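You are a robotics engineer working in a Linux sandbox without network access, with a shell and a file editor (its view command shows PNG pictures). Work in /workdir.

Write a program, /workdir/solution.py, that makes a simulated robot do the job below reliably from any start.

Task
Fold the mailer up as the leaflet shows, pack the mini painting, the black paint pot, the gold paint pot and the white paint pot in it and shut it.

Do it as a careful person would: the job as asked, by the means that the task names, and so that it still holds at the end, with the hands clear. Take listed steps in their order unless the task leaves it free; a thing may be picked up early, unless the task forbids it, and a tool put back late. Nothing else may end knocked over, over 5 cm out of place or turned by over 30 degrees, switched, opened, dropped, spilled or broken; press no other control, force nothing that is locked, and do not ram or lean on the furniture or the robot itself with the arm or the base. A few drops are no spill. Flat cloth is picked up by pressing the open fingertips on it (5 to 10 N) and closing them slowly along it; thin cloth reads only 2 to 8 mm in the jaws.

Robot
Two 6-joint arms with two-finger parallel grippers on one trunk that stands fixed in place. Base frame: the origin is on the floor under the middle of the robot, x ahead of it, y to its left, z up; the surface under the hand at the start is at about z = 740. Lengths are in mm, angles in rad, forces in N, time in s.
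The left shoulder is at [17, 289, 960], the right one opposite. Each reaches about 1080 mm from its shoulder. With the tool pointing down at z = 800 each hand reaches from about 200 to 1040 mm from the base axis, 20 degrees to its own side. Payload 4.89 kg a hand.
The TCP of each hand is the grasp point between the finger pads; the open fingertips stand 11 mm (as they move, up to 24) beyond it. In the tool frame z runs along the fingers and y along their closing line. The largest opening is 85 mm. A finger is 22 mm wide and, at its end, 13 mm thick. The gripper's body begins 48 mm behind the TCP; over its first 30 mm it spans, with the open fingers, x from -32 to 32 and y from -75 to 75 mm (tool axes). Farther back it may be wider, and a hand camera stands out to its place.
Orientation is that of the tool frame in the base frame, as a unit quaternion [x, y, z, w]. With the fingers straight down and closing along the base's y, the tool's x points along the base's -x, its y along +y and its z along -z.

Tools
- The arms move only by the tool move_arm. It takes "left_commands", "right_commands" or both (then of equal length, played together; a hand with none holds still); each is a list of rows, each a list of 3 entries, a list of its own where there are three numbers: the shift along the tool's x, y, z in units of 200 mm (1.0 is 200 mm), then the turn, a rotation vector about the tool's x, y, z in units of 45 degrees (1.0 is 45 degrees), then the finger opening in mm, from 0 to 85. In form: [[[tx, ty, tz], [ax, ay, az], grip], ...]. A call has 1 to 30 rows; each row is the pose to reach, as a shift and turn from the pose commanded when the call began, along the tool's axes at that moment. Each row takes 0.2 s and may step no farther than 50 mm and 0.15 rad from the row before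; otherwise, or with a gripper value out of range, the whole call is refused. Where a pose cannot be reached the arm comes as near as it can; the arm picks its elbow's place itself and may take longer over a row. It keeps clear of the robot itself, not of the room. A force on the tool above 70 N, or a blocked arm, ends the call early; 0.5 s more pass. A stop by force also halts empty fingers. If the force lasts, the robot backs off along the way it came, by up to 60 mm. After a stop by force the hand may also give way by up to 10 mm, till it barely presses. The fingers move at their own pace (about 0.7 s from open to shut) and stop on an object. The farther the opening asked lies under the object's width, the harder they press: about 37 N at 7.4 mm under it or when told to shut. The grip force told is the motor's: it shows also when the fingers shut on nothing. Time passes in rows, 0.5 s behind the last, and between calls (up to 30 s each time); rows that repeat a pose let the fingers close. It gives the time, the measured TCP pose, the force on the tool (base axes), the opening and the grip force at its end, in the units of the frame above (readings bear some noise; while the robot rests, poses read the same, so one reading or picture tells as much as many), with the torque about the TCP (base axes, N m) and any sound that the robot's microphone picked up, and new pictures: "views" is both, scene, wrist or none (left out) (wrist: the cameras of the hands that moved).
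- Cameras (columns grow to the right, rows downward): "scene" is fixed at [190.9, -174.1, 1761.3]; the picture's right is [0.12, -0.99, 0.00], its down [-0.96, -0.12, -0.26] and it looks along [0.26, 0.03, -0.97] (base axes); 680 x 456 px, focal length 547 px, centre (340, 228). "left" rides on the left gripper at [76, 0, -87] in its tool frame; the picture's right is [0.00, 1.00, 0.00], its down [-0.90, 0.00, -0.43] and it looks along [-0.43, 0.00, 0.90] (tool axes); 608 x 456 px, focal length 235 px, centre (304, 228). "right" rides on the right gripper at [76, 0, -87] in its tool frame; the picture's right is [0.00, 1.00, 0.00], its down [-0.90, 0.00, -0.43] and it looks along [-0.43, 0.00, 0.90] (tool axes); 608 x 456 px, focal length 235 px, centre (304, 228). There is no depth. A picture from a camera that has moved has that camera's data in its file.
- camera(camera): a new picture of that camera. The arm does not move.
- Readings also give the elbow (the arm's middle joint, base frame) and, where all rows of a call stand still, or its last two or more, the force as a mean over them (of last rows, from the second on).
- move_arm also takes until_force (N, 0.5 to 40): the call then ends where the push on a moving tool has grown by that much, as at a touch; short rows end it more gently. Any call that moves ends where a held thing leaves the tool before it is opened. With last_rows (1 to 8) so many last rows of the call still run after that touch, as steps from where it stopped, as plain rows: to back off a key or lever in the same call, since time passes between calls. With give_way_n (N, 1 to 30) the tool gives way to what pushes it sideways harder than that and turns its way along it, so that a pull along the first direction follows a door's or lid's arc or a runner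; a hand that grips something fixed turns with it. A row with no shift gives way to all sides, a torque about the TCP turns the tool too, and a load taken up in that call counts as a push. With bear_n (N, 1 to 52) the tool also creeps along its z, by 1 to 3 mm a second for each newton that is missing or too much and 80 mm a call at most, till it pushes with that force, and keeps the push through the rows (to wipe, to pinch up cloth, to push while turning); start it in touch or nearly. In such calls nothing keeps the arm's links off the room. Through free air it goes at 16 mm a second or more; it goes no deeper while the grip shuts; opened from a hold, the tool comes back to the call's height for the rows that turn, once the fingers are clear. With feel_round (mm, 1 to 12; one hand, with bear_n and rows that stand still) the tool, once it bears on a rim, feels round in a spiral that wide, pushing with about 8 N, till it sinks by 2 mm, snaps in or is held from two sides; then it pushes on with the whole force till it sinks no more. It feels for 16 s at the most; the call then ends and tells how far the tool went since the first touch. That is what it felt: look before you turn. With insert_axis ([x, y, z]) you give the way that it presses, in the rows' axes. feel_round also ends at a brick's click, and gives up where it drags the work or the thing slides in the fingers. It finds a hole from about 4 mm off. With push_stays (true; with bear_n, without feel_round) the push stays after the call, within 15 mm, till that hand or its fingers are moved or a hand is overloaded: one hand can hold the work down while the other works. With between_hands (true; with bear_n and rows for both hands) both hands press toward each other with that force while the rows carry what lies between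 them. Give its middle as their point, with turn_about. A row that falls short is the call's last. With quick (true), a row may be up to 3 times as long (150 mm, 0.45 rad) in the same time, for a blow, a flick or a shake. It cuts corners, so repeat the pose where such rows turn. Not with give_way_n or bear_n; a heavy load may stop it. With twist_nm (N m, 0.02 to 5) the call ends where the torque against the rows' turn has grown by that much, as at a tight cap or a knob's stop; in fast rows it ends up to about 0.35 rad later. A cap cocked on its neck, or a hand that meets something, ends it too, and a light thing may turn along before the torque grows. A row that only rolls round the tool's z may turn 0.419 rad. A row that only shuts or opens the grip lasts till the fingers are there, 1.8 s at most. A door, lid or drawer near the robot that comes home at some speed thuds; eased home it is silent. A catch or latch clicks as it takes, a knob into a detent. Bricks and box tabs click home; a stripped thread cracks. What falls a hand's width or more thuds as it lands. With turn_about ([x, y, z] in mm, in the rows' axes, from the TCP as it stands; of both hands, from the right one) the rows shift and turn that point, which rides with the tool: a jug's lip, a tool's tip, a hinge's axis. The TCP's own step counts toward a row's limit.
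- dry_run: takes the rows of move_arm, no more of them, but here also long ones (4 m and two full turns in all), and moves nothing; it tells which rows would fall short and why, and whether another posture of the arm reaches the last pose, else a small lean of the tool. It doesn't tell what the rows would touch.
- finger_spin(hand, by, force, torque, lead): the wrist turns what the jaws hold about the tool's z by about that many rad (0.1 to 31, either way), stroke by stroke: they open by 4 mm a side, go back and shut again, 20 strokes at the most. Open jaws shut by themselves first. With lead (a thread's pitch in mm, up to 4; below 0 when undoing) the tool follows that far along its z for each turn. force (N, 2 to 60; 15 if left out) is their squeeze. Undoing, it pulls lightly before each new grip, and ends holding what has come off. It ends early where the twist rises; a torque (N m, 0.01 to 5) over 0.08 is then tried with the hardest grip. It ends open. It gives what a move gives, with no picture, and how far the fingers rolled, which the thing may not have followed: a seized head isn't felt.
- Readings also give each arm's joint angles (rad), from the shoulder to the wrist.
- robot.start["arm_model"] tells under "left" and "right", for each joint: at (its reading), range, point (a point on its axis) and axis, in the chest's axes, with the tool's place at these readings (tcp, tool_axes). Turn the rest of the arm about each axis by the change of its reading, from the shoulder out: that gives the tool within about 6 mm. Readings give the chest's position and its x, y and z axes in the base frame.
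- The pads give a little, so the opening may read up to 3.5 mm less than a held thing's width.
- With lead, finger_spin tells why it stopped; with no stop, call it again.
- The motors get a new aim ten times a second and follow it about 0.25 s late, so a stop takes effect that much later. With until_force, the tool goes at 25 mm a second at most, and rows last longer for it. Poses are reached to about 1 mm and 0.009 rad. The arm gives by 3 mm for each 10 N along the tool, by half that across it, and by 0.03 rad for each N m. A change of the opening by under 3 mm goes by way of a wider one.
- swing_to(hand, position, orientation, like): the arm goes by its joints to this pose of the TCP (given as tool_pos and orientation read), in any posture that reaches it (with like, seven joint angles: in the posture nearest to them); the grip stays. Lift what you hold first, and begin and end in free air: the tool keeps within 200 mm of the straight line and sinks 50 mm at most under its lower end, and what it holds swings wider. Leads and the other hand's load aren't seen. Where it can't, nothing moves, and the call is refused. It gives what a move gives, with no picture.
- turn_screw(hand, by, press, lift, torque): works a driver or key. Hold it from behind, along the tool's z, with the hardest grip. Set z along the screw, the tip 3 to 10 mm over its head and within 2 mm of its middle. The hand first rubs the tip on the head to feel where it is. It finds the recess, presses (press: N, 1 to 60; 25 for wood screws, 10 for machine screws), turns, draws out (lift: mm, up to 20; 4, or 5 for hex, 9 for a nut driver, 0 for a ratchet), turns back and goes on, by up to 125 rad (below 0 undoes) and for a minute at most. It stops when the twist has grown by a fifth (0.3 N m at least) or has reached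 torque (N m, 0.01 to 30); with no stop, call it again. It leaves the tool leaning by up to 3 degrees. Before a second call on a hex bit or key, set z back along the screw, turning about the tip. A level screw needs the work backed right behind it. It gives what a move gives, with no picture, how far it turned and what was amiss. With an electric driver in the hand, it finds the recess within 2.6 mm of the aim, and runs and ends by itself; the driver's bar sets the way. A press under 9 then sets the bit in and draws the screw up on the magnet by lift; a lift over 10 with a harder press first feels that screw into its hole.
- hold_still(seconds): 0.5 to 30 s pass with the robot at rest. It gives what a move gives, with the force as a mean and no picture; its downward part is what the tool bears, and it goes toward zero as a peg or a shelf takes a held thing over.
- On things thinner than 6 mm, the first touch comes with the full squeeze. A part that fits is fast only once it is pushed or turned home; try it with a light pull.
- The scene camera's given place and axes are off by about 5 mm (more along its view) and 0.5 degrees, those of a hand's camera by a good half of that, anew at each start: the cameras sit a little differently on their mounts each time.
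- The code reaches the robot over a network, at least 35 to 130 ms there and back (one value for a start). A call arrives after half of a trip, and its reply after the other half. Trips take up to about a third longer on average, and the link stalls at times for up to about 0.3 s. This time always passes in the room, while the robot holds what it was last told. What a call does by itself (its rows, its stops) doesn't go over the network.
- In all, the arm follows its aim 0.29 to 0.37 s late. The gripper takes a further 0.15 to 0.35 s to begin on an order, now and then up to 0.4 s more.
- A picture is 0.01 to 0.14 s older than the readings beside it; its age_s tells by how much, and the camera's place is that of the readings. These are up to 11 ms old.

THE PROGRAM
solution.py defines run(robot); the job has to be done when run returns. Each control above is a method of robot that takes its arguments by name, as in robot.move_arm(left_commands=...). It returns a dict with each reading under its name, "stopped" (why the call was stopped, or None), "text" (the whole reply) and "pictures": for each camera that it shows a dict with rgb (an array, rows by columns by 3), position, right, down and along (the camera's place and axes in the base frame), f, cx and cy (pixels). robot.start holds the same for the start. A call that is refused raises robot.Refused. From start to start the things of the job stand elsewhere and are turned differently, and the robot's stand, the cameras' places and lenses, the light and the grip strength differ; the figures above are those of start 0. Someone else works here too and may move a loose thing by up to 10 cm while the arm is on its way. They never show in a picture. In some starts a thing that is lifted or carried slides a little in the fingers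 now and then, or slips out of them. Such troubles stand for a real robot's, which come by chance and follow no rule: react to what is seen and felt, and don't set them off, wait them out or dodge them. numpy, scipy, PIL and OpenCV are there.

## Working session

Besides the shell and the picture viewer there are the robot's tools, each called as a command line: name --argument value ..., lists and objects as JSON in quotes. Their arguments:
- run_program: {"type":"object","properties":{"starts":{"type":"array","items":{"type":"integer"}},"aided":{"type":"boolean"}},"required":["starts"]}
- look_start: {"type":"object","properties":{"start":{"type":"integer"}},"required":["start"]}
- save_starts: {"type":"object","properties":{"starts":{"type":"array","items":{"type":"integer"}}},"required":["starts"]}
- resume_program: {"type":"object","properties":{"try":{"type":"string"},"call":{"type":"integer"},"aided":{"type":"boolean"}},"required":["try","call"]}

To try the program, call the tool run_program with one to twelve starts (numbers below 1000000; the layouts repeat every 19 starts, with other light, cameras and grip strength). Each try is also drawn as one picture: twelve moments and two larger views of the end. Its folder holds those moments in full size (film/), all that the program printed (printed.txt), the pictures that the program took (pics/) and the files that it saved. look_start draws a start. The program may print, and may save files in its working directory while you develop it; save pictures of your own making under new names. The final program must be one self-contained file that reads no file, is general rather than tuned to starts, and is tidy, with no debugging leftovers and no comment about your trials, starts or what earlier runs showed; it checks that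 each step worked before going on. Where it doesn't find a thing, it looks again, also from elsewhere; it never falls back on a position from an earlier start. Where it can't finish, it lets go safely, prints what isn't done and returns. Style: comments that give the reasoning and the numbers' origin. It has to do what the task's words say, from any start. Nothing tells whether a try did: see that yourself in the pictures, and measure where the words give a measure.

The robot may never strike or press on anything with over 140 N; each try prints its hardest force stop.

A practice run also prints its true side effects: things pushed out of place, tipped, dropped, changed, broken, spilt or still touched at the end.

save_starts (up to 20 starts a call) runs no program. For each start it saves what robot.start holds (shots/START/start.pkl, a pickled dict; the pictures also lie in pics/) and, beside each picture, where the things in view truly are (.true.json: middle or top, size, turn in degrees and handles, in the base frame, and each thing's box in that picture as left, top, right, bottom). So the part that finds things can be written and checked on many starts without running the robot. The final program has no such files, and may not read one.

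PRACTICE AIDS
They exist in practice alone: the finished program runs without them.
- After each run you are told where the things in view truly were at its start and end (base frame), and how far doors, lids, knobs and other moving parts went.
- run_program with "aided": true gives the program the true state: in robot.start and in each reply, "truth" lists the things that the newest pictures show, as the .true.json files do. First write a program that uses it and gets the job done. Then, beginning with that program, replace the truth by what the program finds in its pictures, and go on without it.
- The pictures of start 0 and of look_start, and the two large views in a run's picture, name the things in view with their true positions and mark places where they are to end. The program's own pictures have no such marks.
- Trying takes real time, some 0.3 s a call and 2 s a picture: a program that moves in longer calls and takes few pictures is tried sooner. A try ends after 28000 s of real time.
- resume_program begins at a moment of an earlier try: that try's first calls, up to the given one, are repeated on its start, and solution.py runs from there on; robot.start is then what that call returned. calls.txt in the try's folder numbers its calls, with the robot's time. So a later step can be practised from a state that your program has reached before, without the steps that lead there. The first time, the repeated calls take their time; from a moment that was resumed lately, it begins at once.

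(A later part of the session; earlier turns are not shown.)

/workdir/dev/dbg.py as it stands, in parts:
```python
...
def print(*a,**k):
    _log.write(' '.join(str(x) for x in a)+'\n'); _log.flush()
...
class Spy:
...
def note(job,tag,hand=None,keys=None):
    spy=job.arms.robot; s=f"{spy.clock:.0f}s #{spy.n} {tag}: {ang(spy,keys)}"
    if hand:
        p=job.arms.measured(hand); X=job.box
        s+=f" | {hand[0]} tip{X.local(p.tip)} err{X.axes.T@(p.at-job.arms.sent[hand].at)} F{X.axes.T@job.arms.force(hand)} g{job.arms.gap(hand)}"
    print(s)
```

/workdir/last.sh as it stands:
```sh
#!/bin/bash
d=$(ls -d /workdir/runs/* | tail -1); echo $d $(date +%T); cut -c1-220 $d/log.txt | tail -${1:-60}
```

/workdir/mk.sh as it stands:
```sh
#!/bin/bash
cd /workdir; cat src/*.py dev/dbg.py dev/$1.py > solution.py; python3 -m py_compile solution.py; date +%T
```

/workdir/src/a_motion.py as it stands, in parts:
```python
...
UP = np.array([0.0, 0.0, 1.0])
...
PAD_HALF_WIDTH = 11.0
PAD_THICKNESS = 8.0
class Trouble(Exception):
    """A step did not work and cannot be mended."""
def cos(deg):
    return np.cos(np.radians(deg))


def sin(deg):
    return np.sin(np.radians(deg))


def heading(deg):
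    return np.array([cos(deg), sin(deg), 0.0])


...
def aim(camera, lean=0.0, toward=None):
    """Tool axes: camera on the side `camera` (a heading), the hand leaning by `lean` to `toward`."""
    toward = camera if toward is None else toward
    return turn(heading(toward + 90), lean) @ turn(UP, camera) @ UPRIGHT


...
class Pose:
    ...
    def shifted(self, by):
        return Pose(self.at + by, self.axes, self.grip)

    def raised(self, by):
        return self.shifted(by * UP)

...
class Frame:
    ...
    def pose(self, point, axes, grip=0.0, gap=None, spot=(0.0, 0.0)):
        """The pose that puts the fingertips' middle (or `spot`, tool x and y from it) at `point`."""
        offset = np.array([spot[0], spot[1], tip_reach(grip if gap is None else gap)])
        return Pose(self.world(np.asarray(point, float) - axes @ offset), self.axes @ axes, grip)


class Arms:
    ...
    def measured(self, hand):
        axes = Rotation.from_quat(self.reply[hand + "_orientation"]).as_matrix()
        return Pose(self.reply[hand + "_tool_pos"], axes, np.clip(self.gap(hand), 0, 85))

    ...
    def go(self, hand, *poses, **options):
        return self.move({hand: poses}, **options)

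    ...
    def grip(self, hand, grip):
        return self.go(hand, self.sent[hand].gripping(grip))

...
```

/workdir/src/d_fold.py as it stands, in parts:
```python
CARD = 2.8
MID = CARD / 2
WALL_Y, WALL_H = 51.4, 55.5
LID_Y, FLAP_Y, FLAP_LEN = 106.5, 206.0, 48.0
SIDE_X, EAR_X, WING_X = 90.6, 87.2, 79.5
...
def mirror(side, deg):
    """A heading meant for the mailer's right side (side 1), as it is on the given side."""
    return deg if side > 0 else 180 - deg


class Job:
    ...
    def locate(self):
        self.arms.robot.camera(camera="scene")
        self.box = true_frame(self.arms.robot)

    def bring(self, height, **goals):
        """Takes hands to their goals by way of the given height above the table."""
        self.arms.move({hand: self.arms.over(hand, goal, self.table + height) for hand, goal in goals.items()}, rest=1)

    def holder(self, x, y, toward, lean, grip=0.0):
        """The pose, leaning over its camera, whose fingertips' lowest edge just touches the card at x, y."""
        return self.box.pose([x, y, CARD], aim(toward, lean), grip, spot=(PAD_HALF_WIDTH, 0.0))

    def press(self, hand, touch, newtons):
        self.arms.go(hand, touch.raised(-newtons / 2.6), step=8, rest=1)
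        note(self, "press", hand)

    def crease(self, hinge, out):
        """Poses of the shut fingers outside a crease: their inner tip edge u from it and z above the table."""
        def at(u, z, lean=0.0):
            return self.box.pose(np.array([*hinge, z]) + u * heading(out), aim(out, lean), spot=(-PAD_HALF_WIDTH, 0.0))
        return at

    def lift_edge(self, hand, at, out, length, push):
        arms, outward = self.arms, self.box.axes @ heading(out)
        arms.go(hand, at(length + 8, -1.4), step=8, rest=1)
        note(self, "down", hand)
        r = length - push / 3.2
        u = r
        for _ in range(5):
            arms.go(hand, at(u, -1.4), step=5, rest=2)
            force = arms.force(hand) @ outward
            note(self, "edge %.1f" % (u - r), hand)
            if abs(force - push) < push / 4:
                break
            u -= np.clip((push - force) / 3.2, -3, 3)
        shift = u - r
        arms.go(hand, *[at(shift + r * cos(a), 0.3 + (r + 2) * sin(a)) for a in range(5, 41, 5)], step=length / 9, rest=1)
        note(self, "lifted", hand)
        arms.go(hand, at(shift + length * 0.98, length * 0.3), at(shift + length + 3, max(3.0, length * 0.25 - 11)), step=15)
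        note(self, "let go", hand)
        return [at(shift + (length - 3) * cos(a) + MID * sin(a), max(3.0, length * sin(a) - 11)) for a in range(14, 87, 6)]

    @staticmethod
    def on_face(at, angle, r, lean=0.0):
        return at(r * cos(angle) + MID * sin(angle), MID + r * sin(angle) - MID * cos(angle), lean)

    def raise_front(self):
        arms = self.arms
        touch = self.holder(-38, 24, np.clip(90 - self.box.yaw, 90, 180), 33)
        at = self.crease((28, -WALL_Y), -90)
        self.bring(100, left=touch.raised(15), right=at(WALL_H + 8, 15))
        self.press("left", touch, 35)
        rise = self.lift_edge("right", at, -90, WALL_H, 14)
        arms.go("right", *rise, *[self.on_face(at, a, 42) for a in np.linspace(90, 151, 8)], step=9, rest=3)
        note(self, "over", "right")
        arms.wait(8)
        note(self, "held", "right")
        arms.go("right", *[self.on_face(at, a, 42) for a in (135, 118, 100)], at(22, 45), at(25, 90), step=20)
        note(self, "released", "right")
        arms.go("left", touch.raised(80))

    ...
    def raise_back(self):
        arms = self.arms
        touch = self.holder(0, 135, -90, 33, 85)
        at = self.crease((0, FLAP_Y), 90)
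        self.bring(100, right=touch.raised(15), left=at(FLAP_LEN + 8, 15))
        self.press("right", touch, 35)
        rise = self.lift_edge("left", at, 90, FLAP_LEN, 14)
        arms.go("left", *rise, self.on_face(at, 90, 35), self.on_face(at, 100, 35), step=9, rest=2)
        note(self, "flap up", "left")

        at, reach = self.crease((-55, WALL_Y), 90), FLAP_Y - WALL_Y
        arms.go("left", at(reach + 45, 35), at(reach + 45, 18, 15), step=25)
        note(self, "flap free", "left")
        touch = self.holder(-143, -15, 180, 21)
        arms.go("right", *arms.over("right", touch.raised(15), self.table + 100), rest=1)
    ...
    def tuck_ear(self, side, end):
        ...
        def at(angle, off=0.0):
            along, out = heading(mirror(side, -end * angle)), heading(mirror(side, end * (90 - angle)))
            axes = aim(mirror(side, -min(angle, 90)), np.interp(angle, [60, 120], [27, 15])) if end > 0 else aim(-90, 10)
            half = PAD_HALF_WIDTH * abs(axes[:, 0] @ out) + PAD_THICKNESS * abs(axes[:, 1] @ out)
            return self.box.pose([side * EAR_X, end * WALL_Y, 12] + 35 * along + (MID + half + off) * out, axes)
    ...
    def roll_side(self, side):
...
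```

```bash
cd /workdir; for d in $(ls -d runs/* | tail -3); do echo $d; cat $d/log.txt; done
```

```text
runs/018_start13
7s #3 press:  @[538 237 741]-95.0 t0 | l tip[-28.8  27.5   7.9] err[-0.4  1.4 18.1] F[ 4.7 -8.6 52.9] g0.1
11s #6 edge:  @[538 237 741]-95.0 t0 | r tip[  29.2 -116.7   -0.1] err[ 1.2 -6.3  1.3] F[ -0.7 -13.3   3.4] g0.1
11s #6    :  @[538 237 741]-95.0 t0 | l tip[-28.9  27.7   8. ] err[-0.4  3.4 18.2] F[ 3.1 -2.4 50. ] g0.1
12s #7 a6: F=4 @[539 237 741]-95.0 t0 | r tip[  29.2 -116.5    3.4] err[ 1.2 -6.2 -1.7] F[  0.6 -12.8  -1.7] g0.1
13s #8 a14: F=11 @[539 237 741]-95.0 t0 | r tip[  29.5 -115.    10.4] err[ 1.5 -6.  -1.4] F[ -0.1 -11.4  -1.4] g0.1
14s #9 a24: F=19 @[539 237 741]-95.0 t0 | r tip[  29.2 -113.    19. ] err[ 1.1 -6.6 -0.9] F[  3.1 -11.1  -0.1] g0.1
15s #10 a40: F=34 @[539 237 741]-94.0 t0 | r tip[  29.2 -106.2   31.2] err[ 1.2 -6.8 -0.2] F[  3.  -17.    6.1] g0.1
17s #11 a58: F=53 @[539 237 741]-94.0 t0 | r tip[ 29.2 -93.4  44.5] err[ 1.2 -5.5  3.1] F[  5.  -12.7  11.7] g0.1
17s #11    : F=53 @[539 237 741]-94.0 t0 | l tip[-29.2  28.8   8.1] err[-0.7  4.3 18.3] F[ 3.3  0.2 48.9] g0.1
18s #12 free: F=23 @[540 237 741]-94.0 t0 | r tip[  28.3 -123.6    6.2] err[ 0.3 -0.8  1.2] F[ 0.4 -1.   0.3] g0.1
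runs/018_start32
7s #3 press:  @[538 237 741]-95.0 t0 | l tip[ 2.4 21.1  7.7] err[-0.8 -0.1 17.9] F[  0.3 -12.7  53.2] g0.0
12s #6 edge:  @[538 237 741]-95.0 t0 | r tip[  28.6 -116.8   -0.1] err[ 0.5 -6.3  1.3] F[  2.9 -16.    6.7] g0.0
12s #6    :  @[538 237 741]-95.0 t0 | l tip[ 2.4 21.3  7.7] err[-0.9  1.9 18. ] F[ 1.9 -6.3 51.7] g0.0
13s #7 a6: F=4 @[539 237 741]-95.0 t0 | r tip[  28.6 -116.3    3.3] err[ 0.5 -6.1 -1.8] F[  0.2 -13.4   0. ] g0.0
14s #8 a14: F=10 @[539 237 741]-95.0 t0 | r tip[  29.2 -115.2    9.7] err[ 1.2 -6.1 -2.1] F[ -0.7 -12.6  -1.9] g0.0
15s #9 a24: F=20 @[539 237 741]-95.0 t0 | r tip[  29.  -112.5   18.6] err[ 0.9 -6.1 -1.3] F[  2.  -16.5   0.3] g0.0
16s #10 a40: F=36 @[539 237 741]-95.0 t0 | r tip[  29.3 -105.4   32.5] err[ 1.2 -6.1  1.1] F[  3.7 -14.6   3.8] g0.0
18s #11 a58: F=55 @[540 237 741]-95.0 t0 | r tip[ 28.9 -92.8  45.2] err[ 0.8 -4.9  3.8] F[  4.7 -12.5  11.4] g0.0
18s #11    : F=55 @[540 237 741]-95.0 t0 | l tip[ 2.1 22.6  7.9] err[-1.2  3.1 18.2] F[ 1.8 -3.4 51.1] g0.0
20s #12 free: F=25 @[540 237 741]-95.0 t0 | r tip[  28.7 -122.7    4.8] err[ 0.7  0.1 -0.2] F[-0.1  0.2  0. ] g0.0
runs/018_start51
6s #3 press:  @[538 237 741]-95.0 t0 | l tip[-18.1  27.3   7.8] err[ 2.1  1.2 17.9] F[  9.  -12.3  58.5] g0.3
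10s #6 edge:  @[539 237 741]-95.0 t0 | r tip[  29.2 -116.4   -0.1] err[ 1.3 -8.1  1.3] F[  1.  -18.8   4.3] g0.0
10s #6    :  @[539 237 741]-95.0 t0 | l tip[-18.6  27.7   7.8] err[ 1.7  4.3 17.9] F[ 9.   1.8 51.5] g0.3
12s #7 a6: F=3 @[539 237 741]-94.0 t0 | r tip[  29.5 -115.4    2.9] err[ 1.5 -7.3 -2. ] F[  1.1 -17.6  -0.4] g0.0
13s #8 a14: F=10 @[540 237 741]-94.0 t0 | r tip[  29.4 -114.3    9.1] err[ 1.4 -7.3 -2.2] F[  3.3 -18.5  -0.3] g0.0
14s #9 a24: F=20 @[540 237 741]-94.0 t0 | r tip[  29.6 -112.    18.4] err[ 1.6 -7.6 -0.5] F[  5.2 -20.1   0.6] g0.0
15s #10 a40: F=36 @[540 237 741]-94.0 t0 | r tip[  29.3 -105.    31.9] err[ 1.3 -7.4  2. ] F[  4.7 -18.    7.1] g0.0
16s #11 a58: F=55 @[540 237 741]-94.0 t0 | r tip[ 29.  -92.1  44.7] err[ 0.9 -5.4  5.2] F[  5.1 -16.   13.2] g0.0
16s #11    : F=55 @[540 237 741]-94.0 t0 | l tip[-19.4  28.9   8.1] err[ 0.9  5.3 18.3] F[ 7.3  4.1 50.7] g0.3
19s #12 free: F=24 @[540 237 741]-94.0 t0 | r tip[  28.5 -122.1    4.9] err[ 0.5  0.7 -0.1] F[-0.2 -0.   0.6] g0.0
```

```bash
cd /workdir; python3 - <<'E'
s=open('src/d_fold.py').read()
a=s.index("    def press(self"); b=s.index("    def crease(self")
s=s[:a]+'''    def press(self, hand, touch, newtons):
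        depth = newtons / 3.2
        for _ in range(4):
            self.arms.go(hand, touch.raised(-depth), step=8, rest=2)
            missing = newtons - self.arms.force(hand)[2]
            note(self, "press", hand)
            if abs(missing) < 5:
                return
            depth += min(missing / 2.6, 7.0)
        raise Trouble("the mailer is not under the holding hand")

'''+s[b:]
a=s.index("        r = length - push / 3.2"); b=s.index("    @staticmethod\n    def on_face")
s=s[:a]+'''        r = u = length - push / 2.0
        for _ in range(5):
            arms.go(hand, at(u, -1.4), step=5, rest=2)
            force = arms.force(hand) @ outward
            note(self, "edge %.1f" % (u - r), hand)
            if abs(force - push) < push / 5:
                break
            u -= np.clip((push - force) / 2.2, -4, 4)
        shift = u - r
        arms.go(hand, *[at(shift + r * cos(a), (r + 2) * sin(a)) for a in (3, 6, 10, 14, 19, 24, 30, 36, 43)], step=length / 7)
        note(self, "lifted", hand)
        arms.go(hand, at(shift + length * 0.98, length * 0.35), at(shift + length + 3, max(3.0, length * 0.25 - 11)), step=15)
        note(self, "let go", hand)
        return [at((length - 4) * cos(a) + MID * sin(a), max(3.0, length * sin(a) - 11)) for a in range(14, 87, 6)]

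'''+s[b:]
s=s.replace("self.holder(-38, 24,","self.holder(-30, 26,").replace('"left", touch, 35','"left", touch, 46').replace("-90, WALL_H, 14","-90, WALL_H, 19").replace("90, FLAP_LEN, 14","90, FLAP_LEN, 19")
s=s.replace('''self.press("right", touch, 35)
        rise''','''self.press("right", touch, 44)
        rise''')
open('src/d_fold.py','w').write(s)
E
./mk.sh m1
```

```text
10:19:35
```

run_program --starts '[13,8]' --aided true

```text
start 13: the program ran to its end; ended at 137 s after 54 calls; force stops 0; side effects: none; picture: runs/019_start13/film.png
truly, at the start (base frame, mm): mailer middle [538.0, 237.0, 741.0], turned -95.0 degrees; mini painting middle [524.0, -117.0, 754.0], turned 170.0 degrees; mailer inside top [542.0, 237.0, 743.0], turned -95.0 degrees; black paint pot middle [631.0, -82.0, 758.0], turned 158.0 degrees; gold paint pot middle [612.0, -157.0, 758.0], turned 167.0 degrees; white paint pot middle [593.0, -233.0, 758.0], turned 176.0 degrees; mailer left back ear middle [625.0, 340.0, 741.0], turned to 0.0 degrees (shut 90.0, open 0.0); mailer left outer wall middle [548.0, 355.0, 741.0], turned to -0.0 degrees (shut 90.0, open 0.0); mailer left wall top middle [551.0, 386.0, 741.0], turned to -0.0 degrees (shut 90.0, open 0.0); mailer left inner wall middle [553.0, 416.0, 741.0], turned to -0.0 degrees (shut 90.0, open 0.0); mailer left lid wing middle [703.0, 322.0, 741.0], turned to 0.0 degrees (shut 90.0, open 0.0); mailer back wall middle [617.0, 230.0, 741.0], turned to -0.0 degrees (shut 90.0, open 0.0); mailer left front ear middle [470.0, 353.0, 741.0], turned to -0.0 degrees (shut 90.0, open 0.0); mailer lid middle [694.0, 223.0, 741.0], turned to -0.0 degrees (shut 90.0, open 0.0); mailer front wall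 middle [460.0, 244.0, 741.0], turned to 0.0 degrees (shut 90.0, open 0.0); mailer tuck flap middle [767.0, 217.0, 741.0], turned to -0.0 degrees (shut 90.0, open 0.0)
truly, at the end (base frame, mm): mailer middle [499.0, 309.0, 741.0], turned -90.0 degrees; mini painting middle [524.0, -117.0, 754.0], turned 170.0 degrees; mailer inside top [503.0, 309.0, 743.0], turned -90.0 degrees; black paint pot middle [631.0, -82.0, 758.0], turned 158.0 degrees; gold paint pot middle [612.0, -157.0, 758.0], turned 167.0 degrees; white paint pot middle [593.0, -233.0, 758.0], turned 176.0 degrees; mailer left inner wall middle [499.0, 488.0, 743.0], turned to 0.1 degrees (shut 90.0, open 0.0); mailer left lid wing middle [562.0, 409.0, 846.0], turned to 0.7 degrees (shut 90.0, open 0.0); mailer left wall top middle [499.0, 458.0, 742.0], turned to 1.2 degrees (shut 90.0, open 0.0); mailer left front ear middle [444.0, 419.0, 767.0], turned to -0.4 degrees (shut 90.0, open 0.0); small goods board middle [563.0, -147.0, 743.0], turned 166.0 degrees; mailer left outer wall middle [499.0, 428.0, 742.0], turned to 0.2 degrees (shut 90.0, open 0.0); mailer left back ear middle [556.0, 419.0, 767.0], turned to -6.2 degrees (shut 90.0, open 0.0); mailer tuck flap middle [550.0, 309.0, 913.0], turned to 46.8 degrees (shut 90.0, open 0.0); mailer lid middle [562.0, 309.0, 846.0], turned to 3.0 degrees (shut 90.0, open 0.0); mailer front wall middle [444.0, 309.0, 769.0], turned to 83.6 degrees (shut 90.0, open 0.0)
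truly, parts that move: mailer left back ear turns from 90 (shut) to 0 (open) degrees: 0 at the start, -18.6 to 0.3 on the way, -6.2 at the end; mailer left outer wall turns from 90 (shut) to 0 (open) degrees: -0 at the start, -0.3 to 0.3 on the way, 0.2 at the end; mailer left wall top turns from 90 (shut) to 0 (open) degrees: -0 at the start, -0 to 2.1 on the way, 1.2 at the end; mailer left inner wall turns from 90 (shut) to 0 (open) degrees: -0 at the start, -0 to 0.1 on the way, 0.1 at the end; mailer left lid wing turns from 90 (shut) to 0 (open) degrees: 0 at the start, 0 to 0.7 on the way, 0.7 at the end; mailer back wall turns from 90 (shut) to 0 (open) degrees: -0 at the start, -0.1 to 144.4 on the way, 82.2 at the end; mailer left front ear turns from 90 (shut) to 0 (open) degrees: -0 at the start, -13.6 to -0 on the way, -0.4 at the end; mailer lid turns from 90 (shut) to 0 (open) degrees: -0 at the start, -0.1 to 16 on the way, 3 at the end

start 8: the program ran to its end; ended at 10 s after 5 calls; force stops 1, the hardest at 70 N; side effects: mailer is still touched; picture: runs/019_start8/film.png
truly, at the start (base frame, mm): mailer middle [447.0, 303.0, 741.0], turned -114.0 degrees; mini painting middle [492.0, -113.0, 754.0], turned -102.0 degrees; mailer inside top [450.0, 302.0, 743.0], turned -114.0 degrees; black paint pot middle [460.0, -5.0, 758.0], turned -114.0 degrees; gold paint pot middle [535.0, -26.0, 758.0], turned -105.0 degrees; white paint pot middle [610.0, -47.0, 758.0], turned -96.0 degrees; small goods board middle [523.0, -75.0, 743.0], turned -106.0 degrees; mailer left inner wall middle [519.0, 467.0, 741.0], turned to -0.0 degrees (shut 90.0, open 0.0); mailer left back ear middle [562.0, 372.0, 741.0], turned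 to 0.0 degrees (shut 90.0, open 0.0); mailer left wall top middle [507.0, 440.0, 741.0], turned to -0.0 degrees (shut 90.0, open 0.0); mailer left lid wing middle [631.0, 331.0, 741.0], turned to 0.0 degrees (shut 90.0, open 0.0); mailer leaflet middle [795.0, -105.0, 873.0], turned -90.0 degrees; mailer left outer wall middle [495.0, 412.0, 741.0], turned to -0.0 degrees (shut 90.0, open 0.0); mailer left front ear middle [420.0, 435.0, 741.0], turned to -0.0 degrees (shut 90.0, open 0.0); mailer back wall middle [519.0, 271.0, 741.0], turned to -0.0 degrees (shut 90.0, open 0.0); mailer right lid wing middle [550.0, 149.0, 741.0], turned to 0.0 degrees (shut 90.0, open 0.0)
truly, at the end (base frame, mm): mailer middle [450.0, 303.0, 741.0], turned -113.0 degrees; mailer inside top [454.0, 301.0, 743.0], turned -113.0 degrees; white paint pot middle [610.0, -47.0, 758.0], turned -96.0 degrees; mailer front wall middle [378.0, 333.0, 742.0], turned to 0.2 degrees (shut 90.0, open 0.0); mailer back wall middle [523.0, 272.0, 742.0], turned to 0.1 degrees (shut 90.0, open 0.0); mailer left outer wall middle [496.0, 412.0, 742.0], turned to 0.8 degrees (shut 90.0, open 0.0); mailer right front ear middle [336.0, 231.0, 742.0], turned to 0.1 degrees (shut 90.0, open 0.0); mailer left back ear middle [564.0, 374.0, 742.0], turned to 0.1 degrees (shut 90.0, open 0.0); mailer left wall top middle [508.0, 440.0, 742.0], turned to -0.1 degrees (shut 90.0, open 0.0); mailer left front ear middle [421.0, 434.0, 742.0], turned to 0.0 degrees (shut 90.0, open 0.0); mailer lid middle [595.0, 242.0, 742.0], turned to -0.1 degrees (shut 90.0, open 0.0); mailer left inner wall middle [520.0, 468.0, 743.0], turned to -0.1 degrees (shut 90.0, open 0.0); mailer left lid wing middle [634.0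, 334.0, 742.0], turned to -0.0 degrees (shut 90.0, open 0.0); mailer right outer wall middle [404.0, 193.0, 742.0], turned to 0.3 degrees (shut 90.0, open 0.0); mailer right back ear middle [479.0, 171.0, 742.0], turned to 0.1 degrees (shut 90.0, open 0.0); mailer right wall top middle [392.0, 165.0, 742.0], turned to -0.0 degrees (shut 90.0, open 0.0)
truly, parts that move: mailer left inner wall turns from 90 (shut) to 0 (open) degrees: -0 at the start, -0.1 to -0 on the way, -0.1 at the end; mailer left back ear turns from 90 (shut) to 0 (open) degrees: 0 at the start, 0 to 0.1 on the way, 0.1 at the end; mailer left wall top turns from 90 (shut) to 0 (open) degrees: -0 at the start, -0.1 to -0 on the way, -0.1 at the end; mailer left lid wing turns from 90 (shut) to 0 (open) degrees: 0 at the start, 0 to 0 on the way, -0 at the end; mailer left outer wall turns from 90 (shut) to 0 (open) degrees: -0 at the start, -0 to 0.8 on the way, 0.8 at the end; mailer left front ear turns from 90 (shut) to 0 (open) degrees: -0 at the start, -0 to -0 on the way, 0 at the end; mailer back wall turns from 90 (shut) to 0 (open) degrees: -0 at the start, -0 to 0.1 on the way, 0.1 at the end; mailer right lid wing turns from 90 (shut) to 0 (open) degrees: 0 at the start, 0 to 0 on the way, 0 at the end
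```

```bash
cd /workdir; for d in $(ls -d runs/* | tail -2); do echo $d; cat $d/log.txt; done
```

```text
runs/019_start13
6s #3 press:  @[538 237 741]-95.0 t0 | l tip[-20.8  27.3   8. ] err[-0.2  1.2 13.5] F[ 1.  -5.7 36.8] g0.1
8s #4 press:  @[538 237 741]-95.0 t0 | l tip[-20.8  27.3   7.9] err[-0.3  1.2 16.9] F[ 1.9 -8.5 48.5] g0.1
9s #5 down:  @[538 237 741]-95.0 t0 | r tip[  27.1 -127.1   -0.3] err[-0.8 -1.3  1.1] F[0.5 0.7 2.8] g0.1
11s #6 edge 0.0:  @[540 237 741]-94.0 t0 | r tip[  29.9 -115.1   -0.1] err[ 1.8 -6.4  1.3] F[  1.1 -15.2   4.1] g0.1
14s #7 lifted: F=37 @[541 237 741]-94.0 t0 | r tip[  28.8 -102.3   34. ] err[ 0.6 -5.9  1.2] F[  5.6 -15.    7.1] g0.1
16s #8 let go: F=14 @[541 237 741]-94.0 t0 | r tip[  28.5 -121.2    2.7] err[ 0.4 -0.4 -0.3] F[ 0.4  0.6 -0.4] g0.1
21s #9 over: F=141 lfe=-13 rfe=-13 @[541 237 741]-94.0 t0 | r tip[ 27.6 -28.5  27. ] err[-0.4 -2.2  4. ] F[ 2.5 -6.3  9.8] g0.1
30s #10 held: F=141 lfe=-14 rfe=-14 @[541 237 741]-94.0 t0 | r tip[ 27.6 -28.3  26.9] err[-0.4 -2.   3.9] F[ 2.  -5.1  9.2] g0.1
32s #11 released: F=84 @[541 237 741]-94.0 t0 | r tip[ 29.9 -87.4  89. ] err[ 1.8 -0.  -1. ] F[-0.1  0.5 -0.7] g0.1
34s #13 front: F=84 @[540 237 742]-94.0 t0
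41s #16 gripped: F=90 @[541 237 742]-94.0 t0 | l tip[-33.6 -49.8  31.8] err[1.4 3.1 1.8] F[-0.   0.1  0. ] g2.7
46s #17 shifted: F=90 @[547 278 742]0.0 t0 | l tip[-35.9 -53.4  31.5] err[-0.9 -0.6  1.5] F[-0.5  0.7  5.9] g2.7
53s #21 A:  @[547 278 742]0.0 t0
60s #23 press: F=84 @[547 278 742]0.0 t0 | r tip[ -0.7 144.9   8. ] err[-0.7  0.6 12.9] F[-1.1  0.2 20.4] g85.2
61s #24 press: F=84 @[547 278 742]0.0 t0 | r tip[ -0.6 144.9   7.9] err[-0.6  0.6 19.8] F[-5.6 -2.5 31.6] g85.2
62s #25 press: F=84 @[547 278 742]0.0 t0 | r tip[ -0.6 144.9   7.8] err[-0.6  0.6 24.5] F[-7.  -4.3 39.9] g85.2
64s #26 down: F=84 @[547 278 742]0.0 t0 | l tip[  0.3 270.9  -0.4] err[ 0.3 -2.2  1. ] F[-0.9 -0.3  2.3] g0.0
66s #27 edge 0.0: F=84 @[547 277 742]0.0 t0 | l tip[  1.2 264.6  -0.1] err[1.2 8.4 1.3] F[-0.5 25.3  1.2] g0.0
67s #28 edge 2.9: F=84 @[547 277 742]0.0 t0 | l tip[  1.3 264.6  -0.2] err[1.2 5.8 1.2] F[ 1.6 18.2  2.9] g0.0
69s #29 lifted: F=84 T=41 @[547 277 742]0.0 t0 | l tip[  1.3 252.9  32.1] err[1.2 4.5 4.5] F[ 0.6 12.4  4.9] g0.0
72s #30 let go: F=84 T=17 @[547 277 742]0.0 t0 | l tip[  0.7 270.8   4. ] err[ 0.7 -0.1  1. ] F[-0.9 -0.2 -0.1] g0.0
76s #31 flap up: F=84 T=95 @[548 277 742]0.0 t0 | l tip[  0.4 214.   38.1] err[0.4 1.5 2. ] F[0.9 4.2 1.4] g0.0
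78s #32 flap free: F=84 T=47 @[548 277 742]0.0 t0 | l tip[-53.7 261.5  14.9] err[ 1.3 -0.2 -0.2] F[-0.4  0.6  0.7] g0.0
84s #34 press: F=84 T=47 @[547 277 742]0.0 t0 | r tip[-134.   -15.4    5.9] err[-1.4 -0.4 10.1] F[-2.9 -6.4 21.6] g0.0
86s #35 press: F=84 T=47 @[547 277 742]0.0 t0 | r tip[-134.   -15.4    5.7] err[-1.4 -0.4 15. ] F[ -3.8 -10.1  32.4] g0.0
88s #36 on flap: F=84 T=74 @[548 276 742]0.0 t0 | l tip[-53.  219.5  14.6] err[ 2.   0.7 -0.9] F[0.1 5.2 0.4] g0.0
90s #37 lid 30: F=84 B=21 Lid=14 T=68 @[548 276 742]0.0 t0 | l tip[-53.  190.2  90.5] err[ 2.   1.  -1.1] F[0.4 3.7 0.6] g0.0
92s #38 lid 60: F=84 B=51 Lid=16 T=65 @[548 276 742]0.0 t0 | l tip[-54.2 125.7 144.1] err[0.8 0.1 1.4] F[0.5 2.8 2.7] g0.0
95s #39 lid let go: F=84 B=20 Lid=3 T=48 @[548 276 742]0.0 t0 | l tip[-54.  226.2  20.3] err[1.1 1.  1.3] F[ 0.3 -0.1 -0.1] g0.0
98s #40 under: F=84 B=67 Lid=11 T=47 @[548 276 742]0.0 t0 | l tip[-54.6  98.2 126.3] err[0.5 1.3 0.8] F[-0.4  1.2 -0.4] g0.0
102s #41 over: F=84 B=142 Lid=3 T=47 lbe=-10 lt=2 @[548 276 742]-1.0 t0 | l tip[-54.1  27.4  26.4] err[0.7 2.8 4.4] F[ 0.9 11.9 10.8] g0.0
110s #42 held: F=84 B=144 Lid=3 T=47 lbe=-19 @[548 275 742]-1.0 t0 | l tip[-53.6  26.2  25. ] err[1.2 1.7 3. ] F[2.4 6.9 6.5] g0.0
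113s #43 released: F=84 B=85 Lid=3 T=47 lbe=-6 @[548 275 742]-1.0 t0 | l tip[-57.  162.6  77.1] err[-2.1  1.   0.8] F[-0.6  0.  -0.1] g0.0
115s #45 back: B=85 Lid=3 T=47 lbe=-6 @[547 275 742]-1.0 t0
126s #49 gripped: F=90 B=83 Lid=3 T=47 lbe=-6 @[547 272 742]-1.0 t0 | l tip[-36.7 -54.5  29.4] err[-1.7 -1.5 -0.6] F[ 0.  -0.2  0. ] g2.6
131s #50 shifted: F=90 B=82 Lid=3 lbe=-6 @[499 309 742]-90.0 t0 | l tip[-35.6 -52.5  29.8] err[-0.6  0.4 -0.2] F[-0.2  0.  -0.1] g2.6
136s #54 B: F=84 Lid=3 T=47 lbe=-6 @[499 309 741]-90.0 t0
runs/019_start8
7s #3 press:  @[447 303 741]-114.0 t0 | l tip[-20.4  25.9   7.8] err[ 0.1 -0.2 13.3] F[ 6.4 -5.9 46.3] g0.1
8s #4 down:  @[447 303 741]-114.0 t0 | r tip[  28.5 -125.9   -0.3] err[ 0.6 -0.   1.1] F[0.3 0.6 1.4] g0.2
   STOP 5 stopped in row 6 (left hand): the force on the tool passed its limit at 70 N (the readings are from after the stop); the
TROUBLE stopped in row 6 (left hand): the force on the tool passed its limit at 70 N (the readings are from after the stop); the commanded pose is now the measured one
```

```bash
cd /workdir; python3 - <<'E'
s=open('src/d_fold.py').read()
a=s.index("    def press(self"); b=s.index("    def crease(self")
s=s[:a]+'''    def press(self, hand, touch, newtons, brace=(0.0, 0.0)):
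        """Presses on the card and leans `brace` (N, the mailer's axes) against the other hand's push to come."""
        arms, wanted = self.arms, newtons * UP - self.box.axes @ [*brace, 0.0]
        arms.go(hand, touch.raised(-newtons / 3.4), step=8, rest=2)
        for _ in range(4):
            note(self, "press", hand)
            force = arms.force(hand)
            if np.abs(force - wanted).max() < 3.5:
                return
            sunk = max(1.0, arms.measured(hand).at[2] - arms.sent[hand].at[2])
            stiffness = np.array([3.0, 3.0, np.clip(force[2] / sunk, 2.0, 3.5)])
            arms.go(hand, arms.sent[hand].shifted(np.clip((force - wanted) / stiffness, -9, 9)), step=8, rest=2)
        if arms.force(hand)[2] < 0.7 * newtons:
            raise Trouble("the mailer is not under the holding hand")

'''+s[b:]
s=s.replace('"left", touch, 46','"left", touch, 40, (0, -7)').replace("-90, WALL_H, 19","-90, WALL_H, 17").replace("90, FLAP_LEN, 19","90, FLAP_LEN, 17").replace('"right", touch, 44','"right", touch, 38, (0, 7)').replace('"right", touch, 35','"right", touch, 30')
open('src/d_fold.py','w').write(s)
E
cat > dev/m3.py <<'E'
def run(robot):
    spy=Spy(robot); job=Job(spy); arms=job.arms
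    job.locate(); arms.grip('left',0)
    try:
        touch=job.box.pose([-58,-8,CARD],aim(-90,24,180),0,spot=(0,-PAD_THICKNESS))
        job.bring(120,left=touch.raised(15))
        job.press('left',touch,25)
        job.tuck_ear(1,1); job.locate()
        job.tuck_ear(1,-1); job.locate()
        job.roll_side(1); job.locate()
        arms.grip('right',40); arms.go('right',arms.sent['right'].raised(80),job.box.pose([200,-50,120],aim(-90,12),40),rest=2); job.locate()
        note(job,'end')
    except Trouble as e: print('TROUBLE',e)
E
./mk.sh m3
```

```text
10:24:48
```

resume_program --try "019_start13" --call 54 --aided true

```text
start 13: the program ran to its end; ended at 211 s after 37 calls; force stops 0; side effects: mailer is still touched; picture: runs/020_start13/film.png
truly, at the start (base frame, mm): mailer middle [538.0, 237.0, 741.0], turned -95.0 degrees; mini painting middle [524.0, -117.0, 754.0], turned 170.0 degrees; mailer inside top [542.0, 237.0, 743.0], turned -95.0 degrees; black paint pot middle [631.0, -82.0, 758.0], turned 158.0 degrees; gold paint pot middle [612.0, -157.0, 758.0], turned 167.0 degrees; white paint pot middle [593.0, -233.0, 758.0], turned 176.0 degrees; mailer left back ear middle [625.0, 340.0, 741.0], turned to 0.0 degrees (shut 90.0, open 0.0); mailer left outer wall middle [548.0, 355.0, 741.0], turned to -0.0 degrees (shut 90.0, open 0.0); mailer left wall top middle [551.0, 386.0, 741.0], turned to -0.0 degrees (shut 90.0, open 0.0); mailer left inner wall middle [553.0, 416.0, 741.0], turned to -0.0 degrees (shut 90.0, open 0.0); mailer left lid wing middle [703.0, 322.0, 741.0], turned to 0.0 degrees (shut 90.0, open 0.0); mailer back wall middle [617.0, 230.0, 741.0], turned to -0.0 degrees (shut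 90.0, open 0.0); mailer left front ear middle [470.0, 353.0, 741.0], turned to -0.0 degrees (shut 90.0, open 0.0); mailer lid middle [694.0, 223.0, 741.0], turned to -0.0 degrees (shut 90.0, open 0.0); mailer front wall middle [460.0, 244.0, 741.0], turned to 0.0 degrees (shut 90.0, open 0.0); mailer tuck flap middle [767.0, 217.0, 741.0], turned to -0.0 degrees (shut 90.0, open 0.0)
truly, at the end (base frame, mm): mailer middle [524.0, 324.0, 741.0], turned -71.0 degrees; mini painting middle [524.0, -117.0, 754.0], turned 170.0 degrees; mailer inside top [528.0, 325.0, 743.0], turned -71.0 degrees; black paint pot middle [631.0, -82.0, 758.0], turned 158.0 degrees; gold paint pot middle [612.0, -157.0, 758.0], turned 167.0 degrees; white paint pot middle [593.0, -233.0, 758.0], turned 176.0 degrees; mailer left outer wall middle [486.0, 436.0, 742.0], turned to 0.7 degrees (shut 90.0, open 0.0); mailer left front ear middle [431.0, 409.0, 766.0], turned to -0.4 degrees (shut 90.0, open 0.0); mailer left back ear middle [542.0, 446.0, 767.0], turned to -6.4 degrees (shut 90.0, open 0.0); mailer left wall top middle [476.0, 465.0, 742.0], turned to 1.1 degrees (shut 90.0, open 0.0); mailer front wall middle [466.0, 304.0, 767.0], turned to 70.2 degrees (shut 90.0, open 0.0); mailer back wall middle [575.0, 341.0, 769.0], turned to 84.0 degrees (shut 90.0, open 0.0); mailer left lid wing middle [549.0, 437.0, 847.0], turned to -1.4 degrees (shut 90.0, open 0.0); mailer left inner wall middle [466.0, 494.0, 743.0], turned to -0.0 degrees (shut 90.0, open 0.0); mailer lid middle [580.0, 343.0, 846.0], turned to 3.1 degrees (shut 90.0, open 0.0); mailer right front ear middle [508.0, 204.0, 769.0], turned to 19.0 degrees (shut 90.0, open 0.0)
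truly, parts that move: mailer left back ear turns from 90 (shut) to 0 (open) degrees: 0 at the start, -18.9 to 0.3 on the way, -6.4 at the end; mailer left outer wall turns from 90 (shut) to 0 (open) degrees: -0 at the start, -0.3 to 1.3 on the way, 0.7 at the end; mailer left wall top turns from 90 (shut) to 0 (open) degrees: -0 at the start, -0 to 2.5 on the way, 1.1 at the end; mailer left inner wall turns from 90 (shut) to 0 (open) degrees: -0 at the start, -0 to -0 on the way, -0 at the end; mailer left lid wing turns from 90 (shut) to 0 (open) degrees: 0 at the start, -1.4 to 0.7 on the way, -1.4 at the end; mailer back wall turns from 90 (shut) to 0 (open) degrees: -0 at the start, -0.1 to 144.6 on the way, 84 at the end; mailer left front ear turns from 90 (shut) to 0 (open) degrees: -0 at the start, -12.9 to -0 on the way, -0.4 at the end; mailer lid turns from 90 (shut) to 0 (open) degrees: -0 at the start, -0.1 to 17.7 on the way, 3.1 at the end
```

```bash
cd /workdir; ./last.sh 60
```

```text
/workdir/runs/020_start13 10:32:18
141s #4 press: F=83 B=83 Lid=5 T=47 lbe=-6 @[499 309 741]-90.0 t0 | l tip[-66.7  -7.9   3. ] err[-1.4  0.1 10.8] F[ 3.7 -3.8 36. ] g0.0
142s #5 press: F=83 B=83 Lid=5 T=47 lbe=-6 @[499 309 741]-90.0 t0 | l tip[-66.7  -7.8   3.3] err[-2.6  1.3  7.8] F[-0.7  3.4 26.6] g0.0
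151s #7 ear 90: F=83 lbe=-6 rbe=100 @[499 309 741]-90.0 t0 | r tip[95.4 17.2 12.7] err[-1.   0.8  0.7] F[ 1.2  0.4 -0.3] g0.1
153s #8 ear 150: F=83 B=81 lbe=-6 rbe=148 @[499 309 741]-90.0 t0 | r tip[64.2 20.6 12.4] err[ 0.1 -0.7  0.4] F[ 0.4 -0.3  0.3] g0.1
156s #9 ear free: lbe=-6 rbe=77 @[499 309 741]-90.0 t0 | r tip[119.4  26.9  13.8] err[0.1 1.  1.8] F[1.  1.  0.1] g0.1
162s #12 ear 90: F=95 B=80 rfe=41 lbe=-6 rbe=77 @[517 320 742]-78.0 t0 | r tip[101.6 -14.9  11.9] err[ 4.6  1.5 -0. ] F[17.9 -2.7  2. ] g0.1
165s #13 ear 150: F=89 B=80 rfe=17 lbe=-6 rbe=77 @[523 326 741]-73.0 t0 | r tip[ 63.7 -20.8  13.2] err[-0.6  0.3  1.3] F[ 0.  -0.2  0.6] g0.1
166s #14 ear free: F=83 B=80 rfe=17 lbe=-6 @[523 325 741]-72.0 t0 | r tip[121.7 -26.   13.9] err[-0.5  0.9  2. ] F[0.2 0.3 0.3] g0.1
173s #17 down: F=83 B=80 lbe=-6 @[523 325 741]-72.0 t0 | r tip[224.1 -26.1  -0.4] err[-0.1  1.9  1. ] F[0.6 0.8 0.5] g0.1
174s #18 edge 0.0: F=83 B=80 rfe=17 lbe=-6 @[523 325 741]-72.0 t0 | r tip[216.7 -26.3  -0.3] err[4.3 1.7 1.1] F[12.6 -0.7  3.1] g0.1
176s #19 edge 2.1: F=83 B=80 rfe=17 lbe=-6 @[523 325 741]-72.0 t0 | r tip[216.7 -26.4  -0.4] err[2.4 1.5 1. ] F[4.8 1.4 1.6] g0.1
177s #20 edge 0.6: F=83 B=80 rfe=17 lbe=-6 @[523 325 741]-72.0 t0 | r tip[216.7 -26.5  -0.4] err[3.7 1.5 1. ] F[ 9.4 -0.5  2.5] g0.1
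180s #21 lifted: F=70 B=80 rfe=19 lbe=-6 @[522 325 741]-72.0 t0 | r tip[181.6 -27.6  77. ] err[-1.5  0.5  0.2] F[-0.3 -0.1 -0.3] g0.1
182s #22 let go: F=70 B=80 lbe=-6 @[522 324 741]-72.0 t0 | r tip[219.6 -27.3  17. ] err[-0.2  0.7 -0.7] F[0.6 0.3 0.4] g0.1
186s #23 side up: F=70 B=80 rfe=19 lbe=-6 rbe=77 @[522 324 741]-72.0 t0 | r tip[103.1 -25.8 100. ] err[0.2 2.2 0.1] F[-0.3  0.2  0.1] g0.1
188s #24 side free: F=70 B=80 lbe=-6 @[522 324 741]-72.0 t0 | r tip[215.8 -27.4  84.7] err[-0.3  0.7 -0.3] F[-0.5 -0.3  0.8] g0.1
192s #25 pusher: F=70 B=80 lbe=-6 @[522 324 741]-72.0 t0 | r tip[239.4 -13.6  51.5] err[-0.3  0.4  1.4] F[0.4 0.3 0.2] g43.6
195s #26 pushed up: F=70 B=80 rfe=19 lbe=-6 rbe=77 @[522 324 741]-72.0 t0 | r tip[120.9 -12.4 101.6] err[-0.6  1.6  0.9] F[-0.3  0.3  0.2] g43.6
198s #27 pushed over: F=70 B=80 rfe=19 lbe=-6 rbe=77 @[522 324 741]-72.0 t0 | r tip[ 71.8 -12.6  59.9] err[-0.9  1.4  0.9] F[-0.1  0.1 -0. ] g42.9
199s #28 pushed down 1: F=70 B=80 rfe=19 lbe=-6 rbe=77 @[522 324 741]-72.0 t0 | r tip[71.4 -6.4 39. ] err[-1.1  1.6  1. ] F[-0.2  0.  -0.1] g42.9
201s #29 pushed down 2: F=70 B=83 rfe=19 lbe=-6 rbe=77 @[523 324 741]-72.0 t0 | r tip[70.7 -2.7 22.2] err[-1.9  0.3  2.1] F[ 1.1 -4.7  3.2] g43.5
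202s #30 pinch: F=70 rfe=19 lbe=-6 rbe=75 @[523 324 741]-72.0 t0 | r tip[76.4 -1.4 18.2] err[-0.6  1.6  2.1] F[ 1.5 -4.7  3.3] g32.5
204s #31 pinch: F=70 rfe=19 lbe=-6 rbe=76 @[524 324 741]-72.0 t0 | r tip[81.8 -1.5 18.1] err[-0.7  1.6  2.1] F[ 1.4 -4.   1.9] g21.4
205s #32 pinch: F=70 rfe=19 lbe=-6 rbe=76 @[524 324 741]-71.0 t0 | r tip[87.  -1.6 18. ] err[-1.   1.4  2. ] F[ 1.2 -3.3  1.2] g9.9
206s #33 pinched: F=70 rfe=19 lbe=-6 rbe=84 @[524 324 741]-71.0 t0 | r tip[86.4 -1.9 16.4] err[-0.8  1.3  2.1] F[ 0.3 -5.   3.6] g0.0
211s #37 end: F=70 B=84 Lid=3 rfe=19 lbe=-6 @[524 324 741]-71.0 t0
```

```bash
cd /workdir; cut -c1-150 runs/020_start13/calls.txt | sed -n '50,68p'; ls runs/020_start13/film runs/020_start13/pics | head -40
```

```text
50 129.9 s move_arm
51 131.1 s move_arm
52 132.2 s move_arm
53 135.6 s move_arm
54 135.7 s camera
55 135.8 s camera
56 136.8 s move_arm
57 139.4 s move_arm
58 141.2 s move_arm
59 142.4 s move_arm
60 145.3 s move_arm
61 150.8 s move_arm
62 153.3 s move_arm
63 155.8 s move_arm
64 155.9 s camera
65 158.4 s move_arm
66 162.1 s move_arm
67 164.6 s move_arm
68 166.4 s move_arm
runs/020_start13/film:
00_0s.png
01_21s.png
02_46s.png
03_59s.png
04_77s.png
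05_97s.png
06_124s.png
07_136s.png
08_156s.png
09_167s.png
10_198s.png
11_211s.png

runs/020_start13/pics:
073_scene.json
073_scene.png
074_scene.json
074_scene.png
085_scene.json
085_scene.png
091_scene.json
091_scene.png
113_scene.json
113_scene.png
116_scene.json
116_scene.png
```

View /workdir/runs/020_start13/film.png

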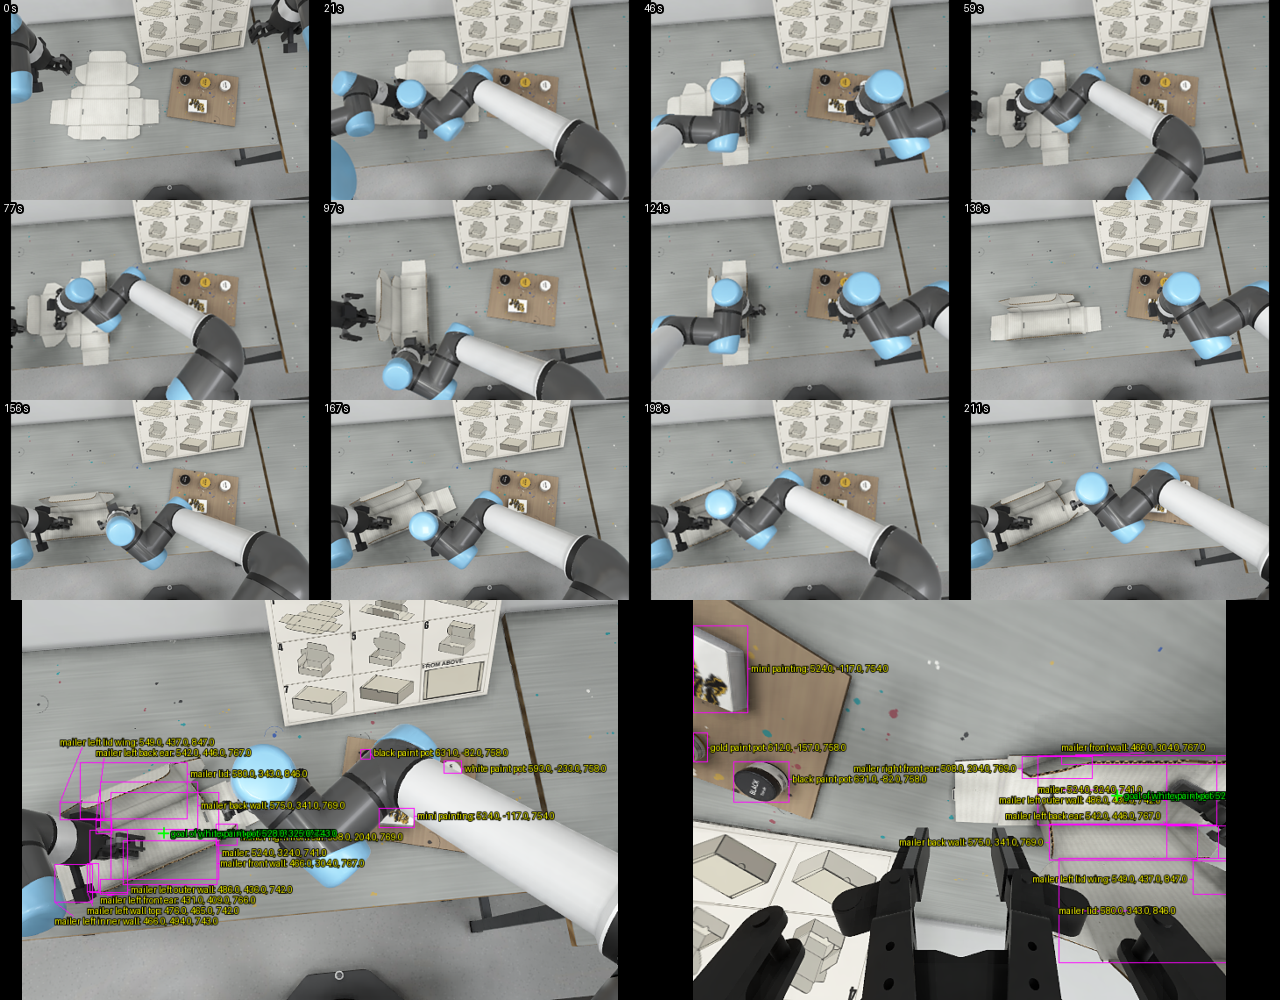

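```bash
cd /workdir; cat >> dev/dbg.py <<'E'
def snap(job,name,cam):
    p=job.arms.robot.camera(camera=cam)['pictures'][cam]; cv2.imwrite(name+'.png',p['rgb'][...,::-1])
E
cat > dev/m3.py <<'E'
def run(robot):
    spy=Spy(robot); job=Job(spy); arms=job.arms
    job.locate(); side,end,hand=1,-1,'right'; self=job
    arms.sent[hand].grip=0
    try:
        def at(angle, off=0.0):
            along, out = heading(mirror(side, -end * angle)), heading(mirror(side, end * (90 - angle)))
            axes = aim(-90, 10)
            half = PAD_HALF_WIDTH * abs(axes[:, 0] @ out) + PAD_THICKNESS * abs(axes[:, 1] @ out)
            return self.box.pose([side * EAR_X, end * WALL_Y, 12] + 35 * along + (MID + half + off) * out, axes)
        arms.go(hand,at(0,12),rest=2); snap(job,'a0','right'); note(job,'0',hand,'F rfe ro rt')
        for a in (0,8,16,24,32,40,50):
            arms.go(hand,at(a),rest=2); note(job,'%d'%a,hand,'F rfe ro rt')
            if a in (24,50): snap(job,'a%d'%a,'right')
        snap(job,'l','left')
    except Trouble as e: print('TROUBLE',e)
E
./mk.sh m3
```

```text
10:32:59
```

resume_program --try "020_start13" --call 65 --aided true

```text
start 13: the program ran to its end; ended at 169 s after 13 calls; force stops 0; side effects: mailer is still touched; mailer right front ear is still touched; picture: runs/021_start13/film.png
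truly, at the start (base frame, mm): mailer middle [538.0, 237.0, 741.0], turned -95.0 degrees; mini painting middle [524.0, -117.0, 754.0], turned 170.0 degrees; mailer inside top [542.0, 237.0, 743.0], turned -95.0 degrees; black paint pot middle [631.0, -82.0, 758.0], turned 158.0 degrees; gold paint pot middle [612.0, -157.0, 758.0], turned 167.0 degrees; white paint pot middle [593.0, -233.0, 758.0], turned 176.0 degrees; mailer left back ear middle [625.0, 340.0, 741.0], turned to 0.0 degrees (shut 90.0, open 0.0); mailer left outer wall middle [548.0, 355.0, 741.0], turned to -0.0 degrees (shut 90.0, open 0.0); mailer left wall top middle [551.0, 386.0, 741.0], turned to -0.0 degrees (shut 90.0, open 0.0); mailer left inner wall middle [553.0, 416.0, 741.0], turned to -0.0 degrees (shut 90.0, open 0.0); mailer left lid wing middle [703.0, 322.0, 741.0], turned to 0.0 degrees (shut 90.0, open 0.0); mailer back wall middle [617.0, 230.0, 741.0], turned to -0.0 degrees (shut 90.0, open 0.0); mailer left front ear middle [470.0, 353.0, 741.0], turned to -0.0 degrees (shut 90.0, open 0.0); mailer lid middle [694.0, 223.0, 741.0], turned to -0.0 degrees (shut 90.0, open 0.0); mailer front wall middle [460.0, 244.0, 741.0], turned to 0.0 degrees (shut 90.0, open 0.0); mailer tuck flap middle [767.0, 217.0, 741.0], turned to -0.0 degrees (shut 90.0, open 0.0)
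truly, at the end (base frame, mm): mailer middle [504.0, 311.0, 742.0], turned -87.0 degrees; mini painting middle [524.0, -117.0, 754.0], turned 170.0 degrees; mailer inside top [508.0, 311.0, 743.0], turned -87.0 degrees; black paint pot middle [631.0, -82.0, 758.0], turned 158.0 degrees; gold paint pot middle [612.0, -157.0, 758.0], turned 167.0 degrees; white paint pot middle [593.0, -233.0, 758.0], turned 176.0 degrees; mailer right front ear middle [473.0, 203.0, 767.0], turned to 32.5 degrees (shut 90.0, open 0.0); mailer left outer wall middle [497.0, 429.0, 742.0], turned to 0.6 degrees (shut 90.0, open 0.0); mailer left front ear middle [449.0, 418.0, 767.0], turned to -0.4 degrees (shut 90.0, open 0.0); mailer right outer wall middle [510.0, 193.0, 742.0], turned to -1.5 degrees (shut 90.0, open 0.0); mailer right wall top middle [512.0, 162.0, 741.0], turned to 1.1 degrees (shut 90.0, open 0.0); mailer left back ear middle [556.0, 424.0, 767.0], turned to -6.4 degrees (shut 90.0, open 0.0); mailer left wall top middle [495.0, 460.0, 742.0], turned to 1.2 degrees (shut 90.0, open 0.0); mailer right inner wall middle [514.0, 132.0, 741.0], turned to -0.0 degrees (shut 90.0, open 0.0); mailer front wall middle [455.0, 308.0, 769.0], turned to 96.7 degrees (shut 90.0, open 0.0); mailer right back ear middle [543.0, 221.0, 772.0], turned to 77.5 degrees (shut 90.0, open 0.0)
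truly, parts that move: mailer left back ear turns from 90 (shut) to 0 (open) degrees: 0 at the start, -6.4 to 0 on the way, -6.4 at the end; mailer left outer wall turns from 90 (shut) to 0 (open) degrees: -0 at the start, -0 to 0.6 on the way, 0.6 at the end; mailer left wall top turns from 90 (shut) to 0 (open) degrees: -0 at the start, -0 to 1.2 on the way, 1.2 at the end; mailer left inner wall turns from 90 (shut) to 0 (open) degrees: -0 at the start, -0 to -0 on the way, -0 at the end; mailer left lid wing turns from 90 (shut) to 0 (open) degrees: 0 at the start, 0 to 0.7 on the way, 0.7 at the end; mailer back wall turns from 90 (shut) to 0 (open) degrees: -0 at the start, -0 to 82.6 on the way, 80.3 at the end; mailer left front ear turns from 90 (shut) to 0 (open) degrees: -0 at the start, -0.4 to -0 on the way, -0.4 at the end; mailer lid turns from 90 (shut) to 0 (open) degrees: -0 at the start, -0 to 5 on the way, 5 at the end
```

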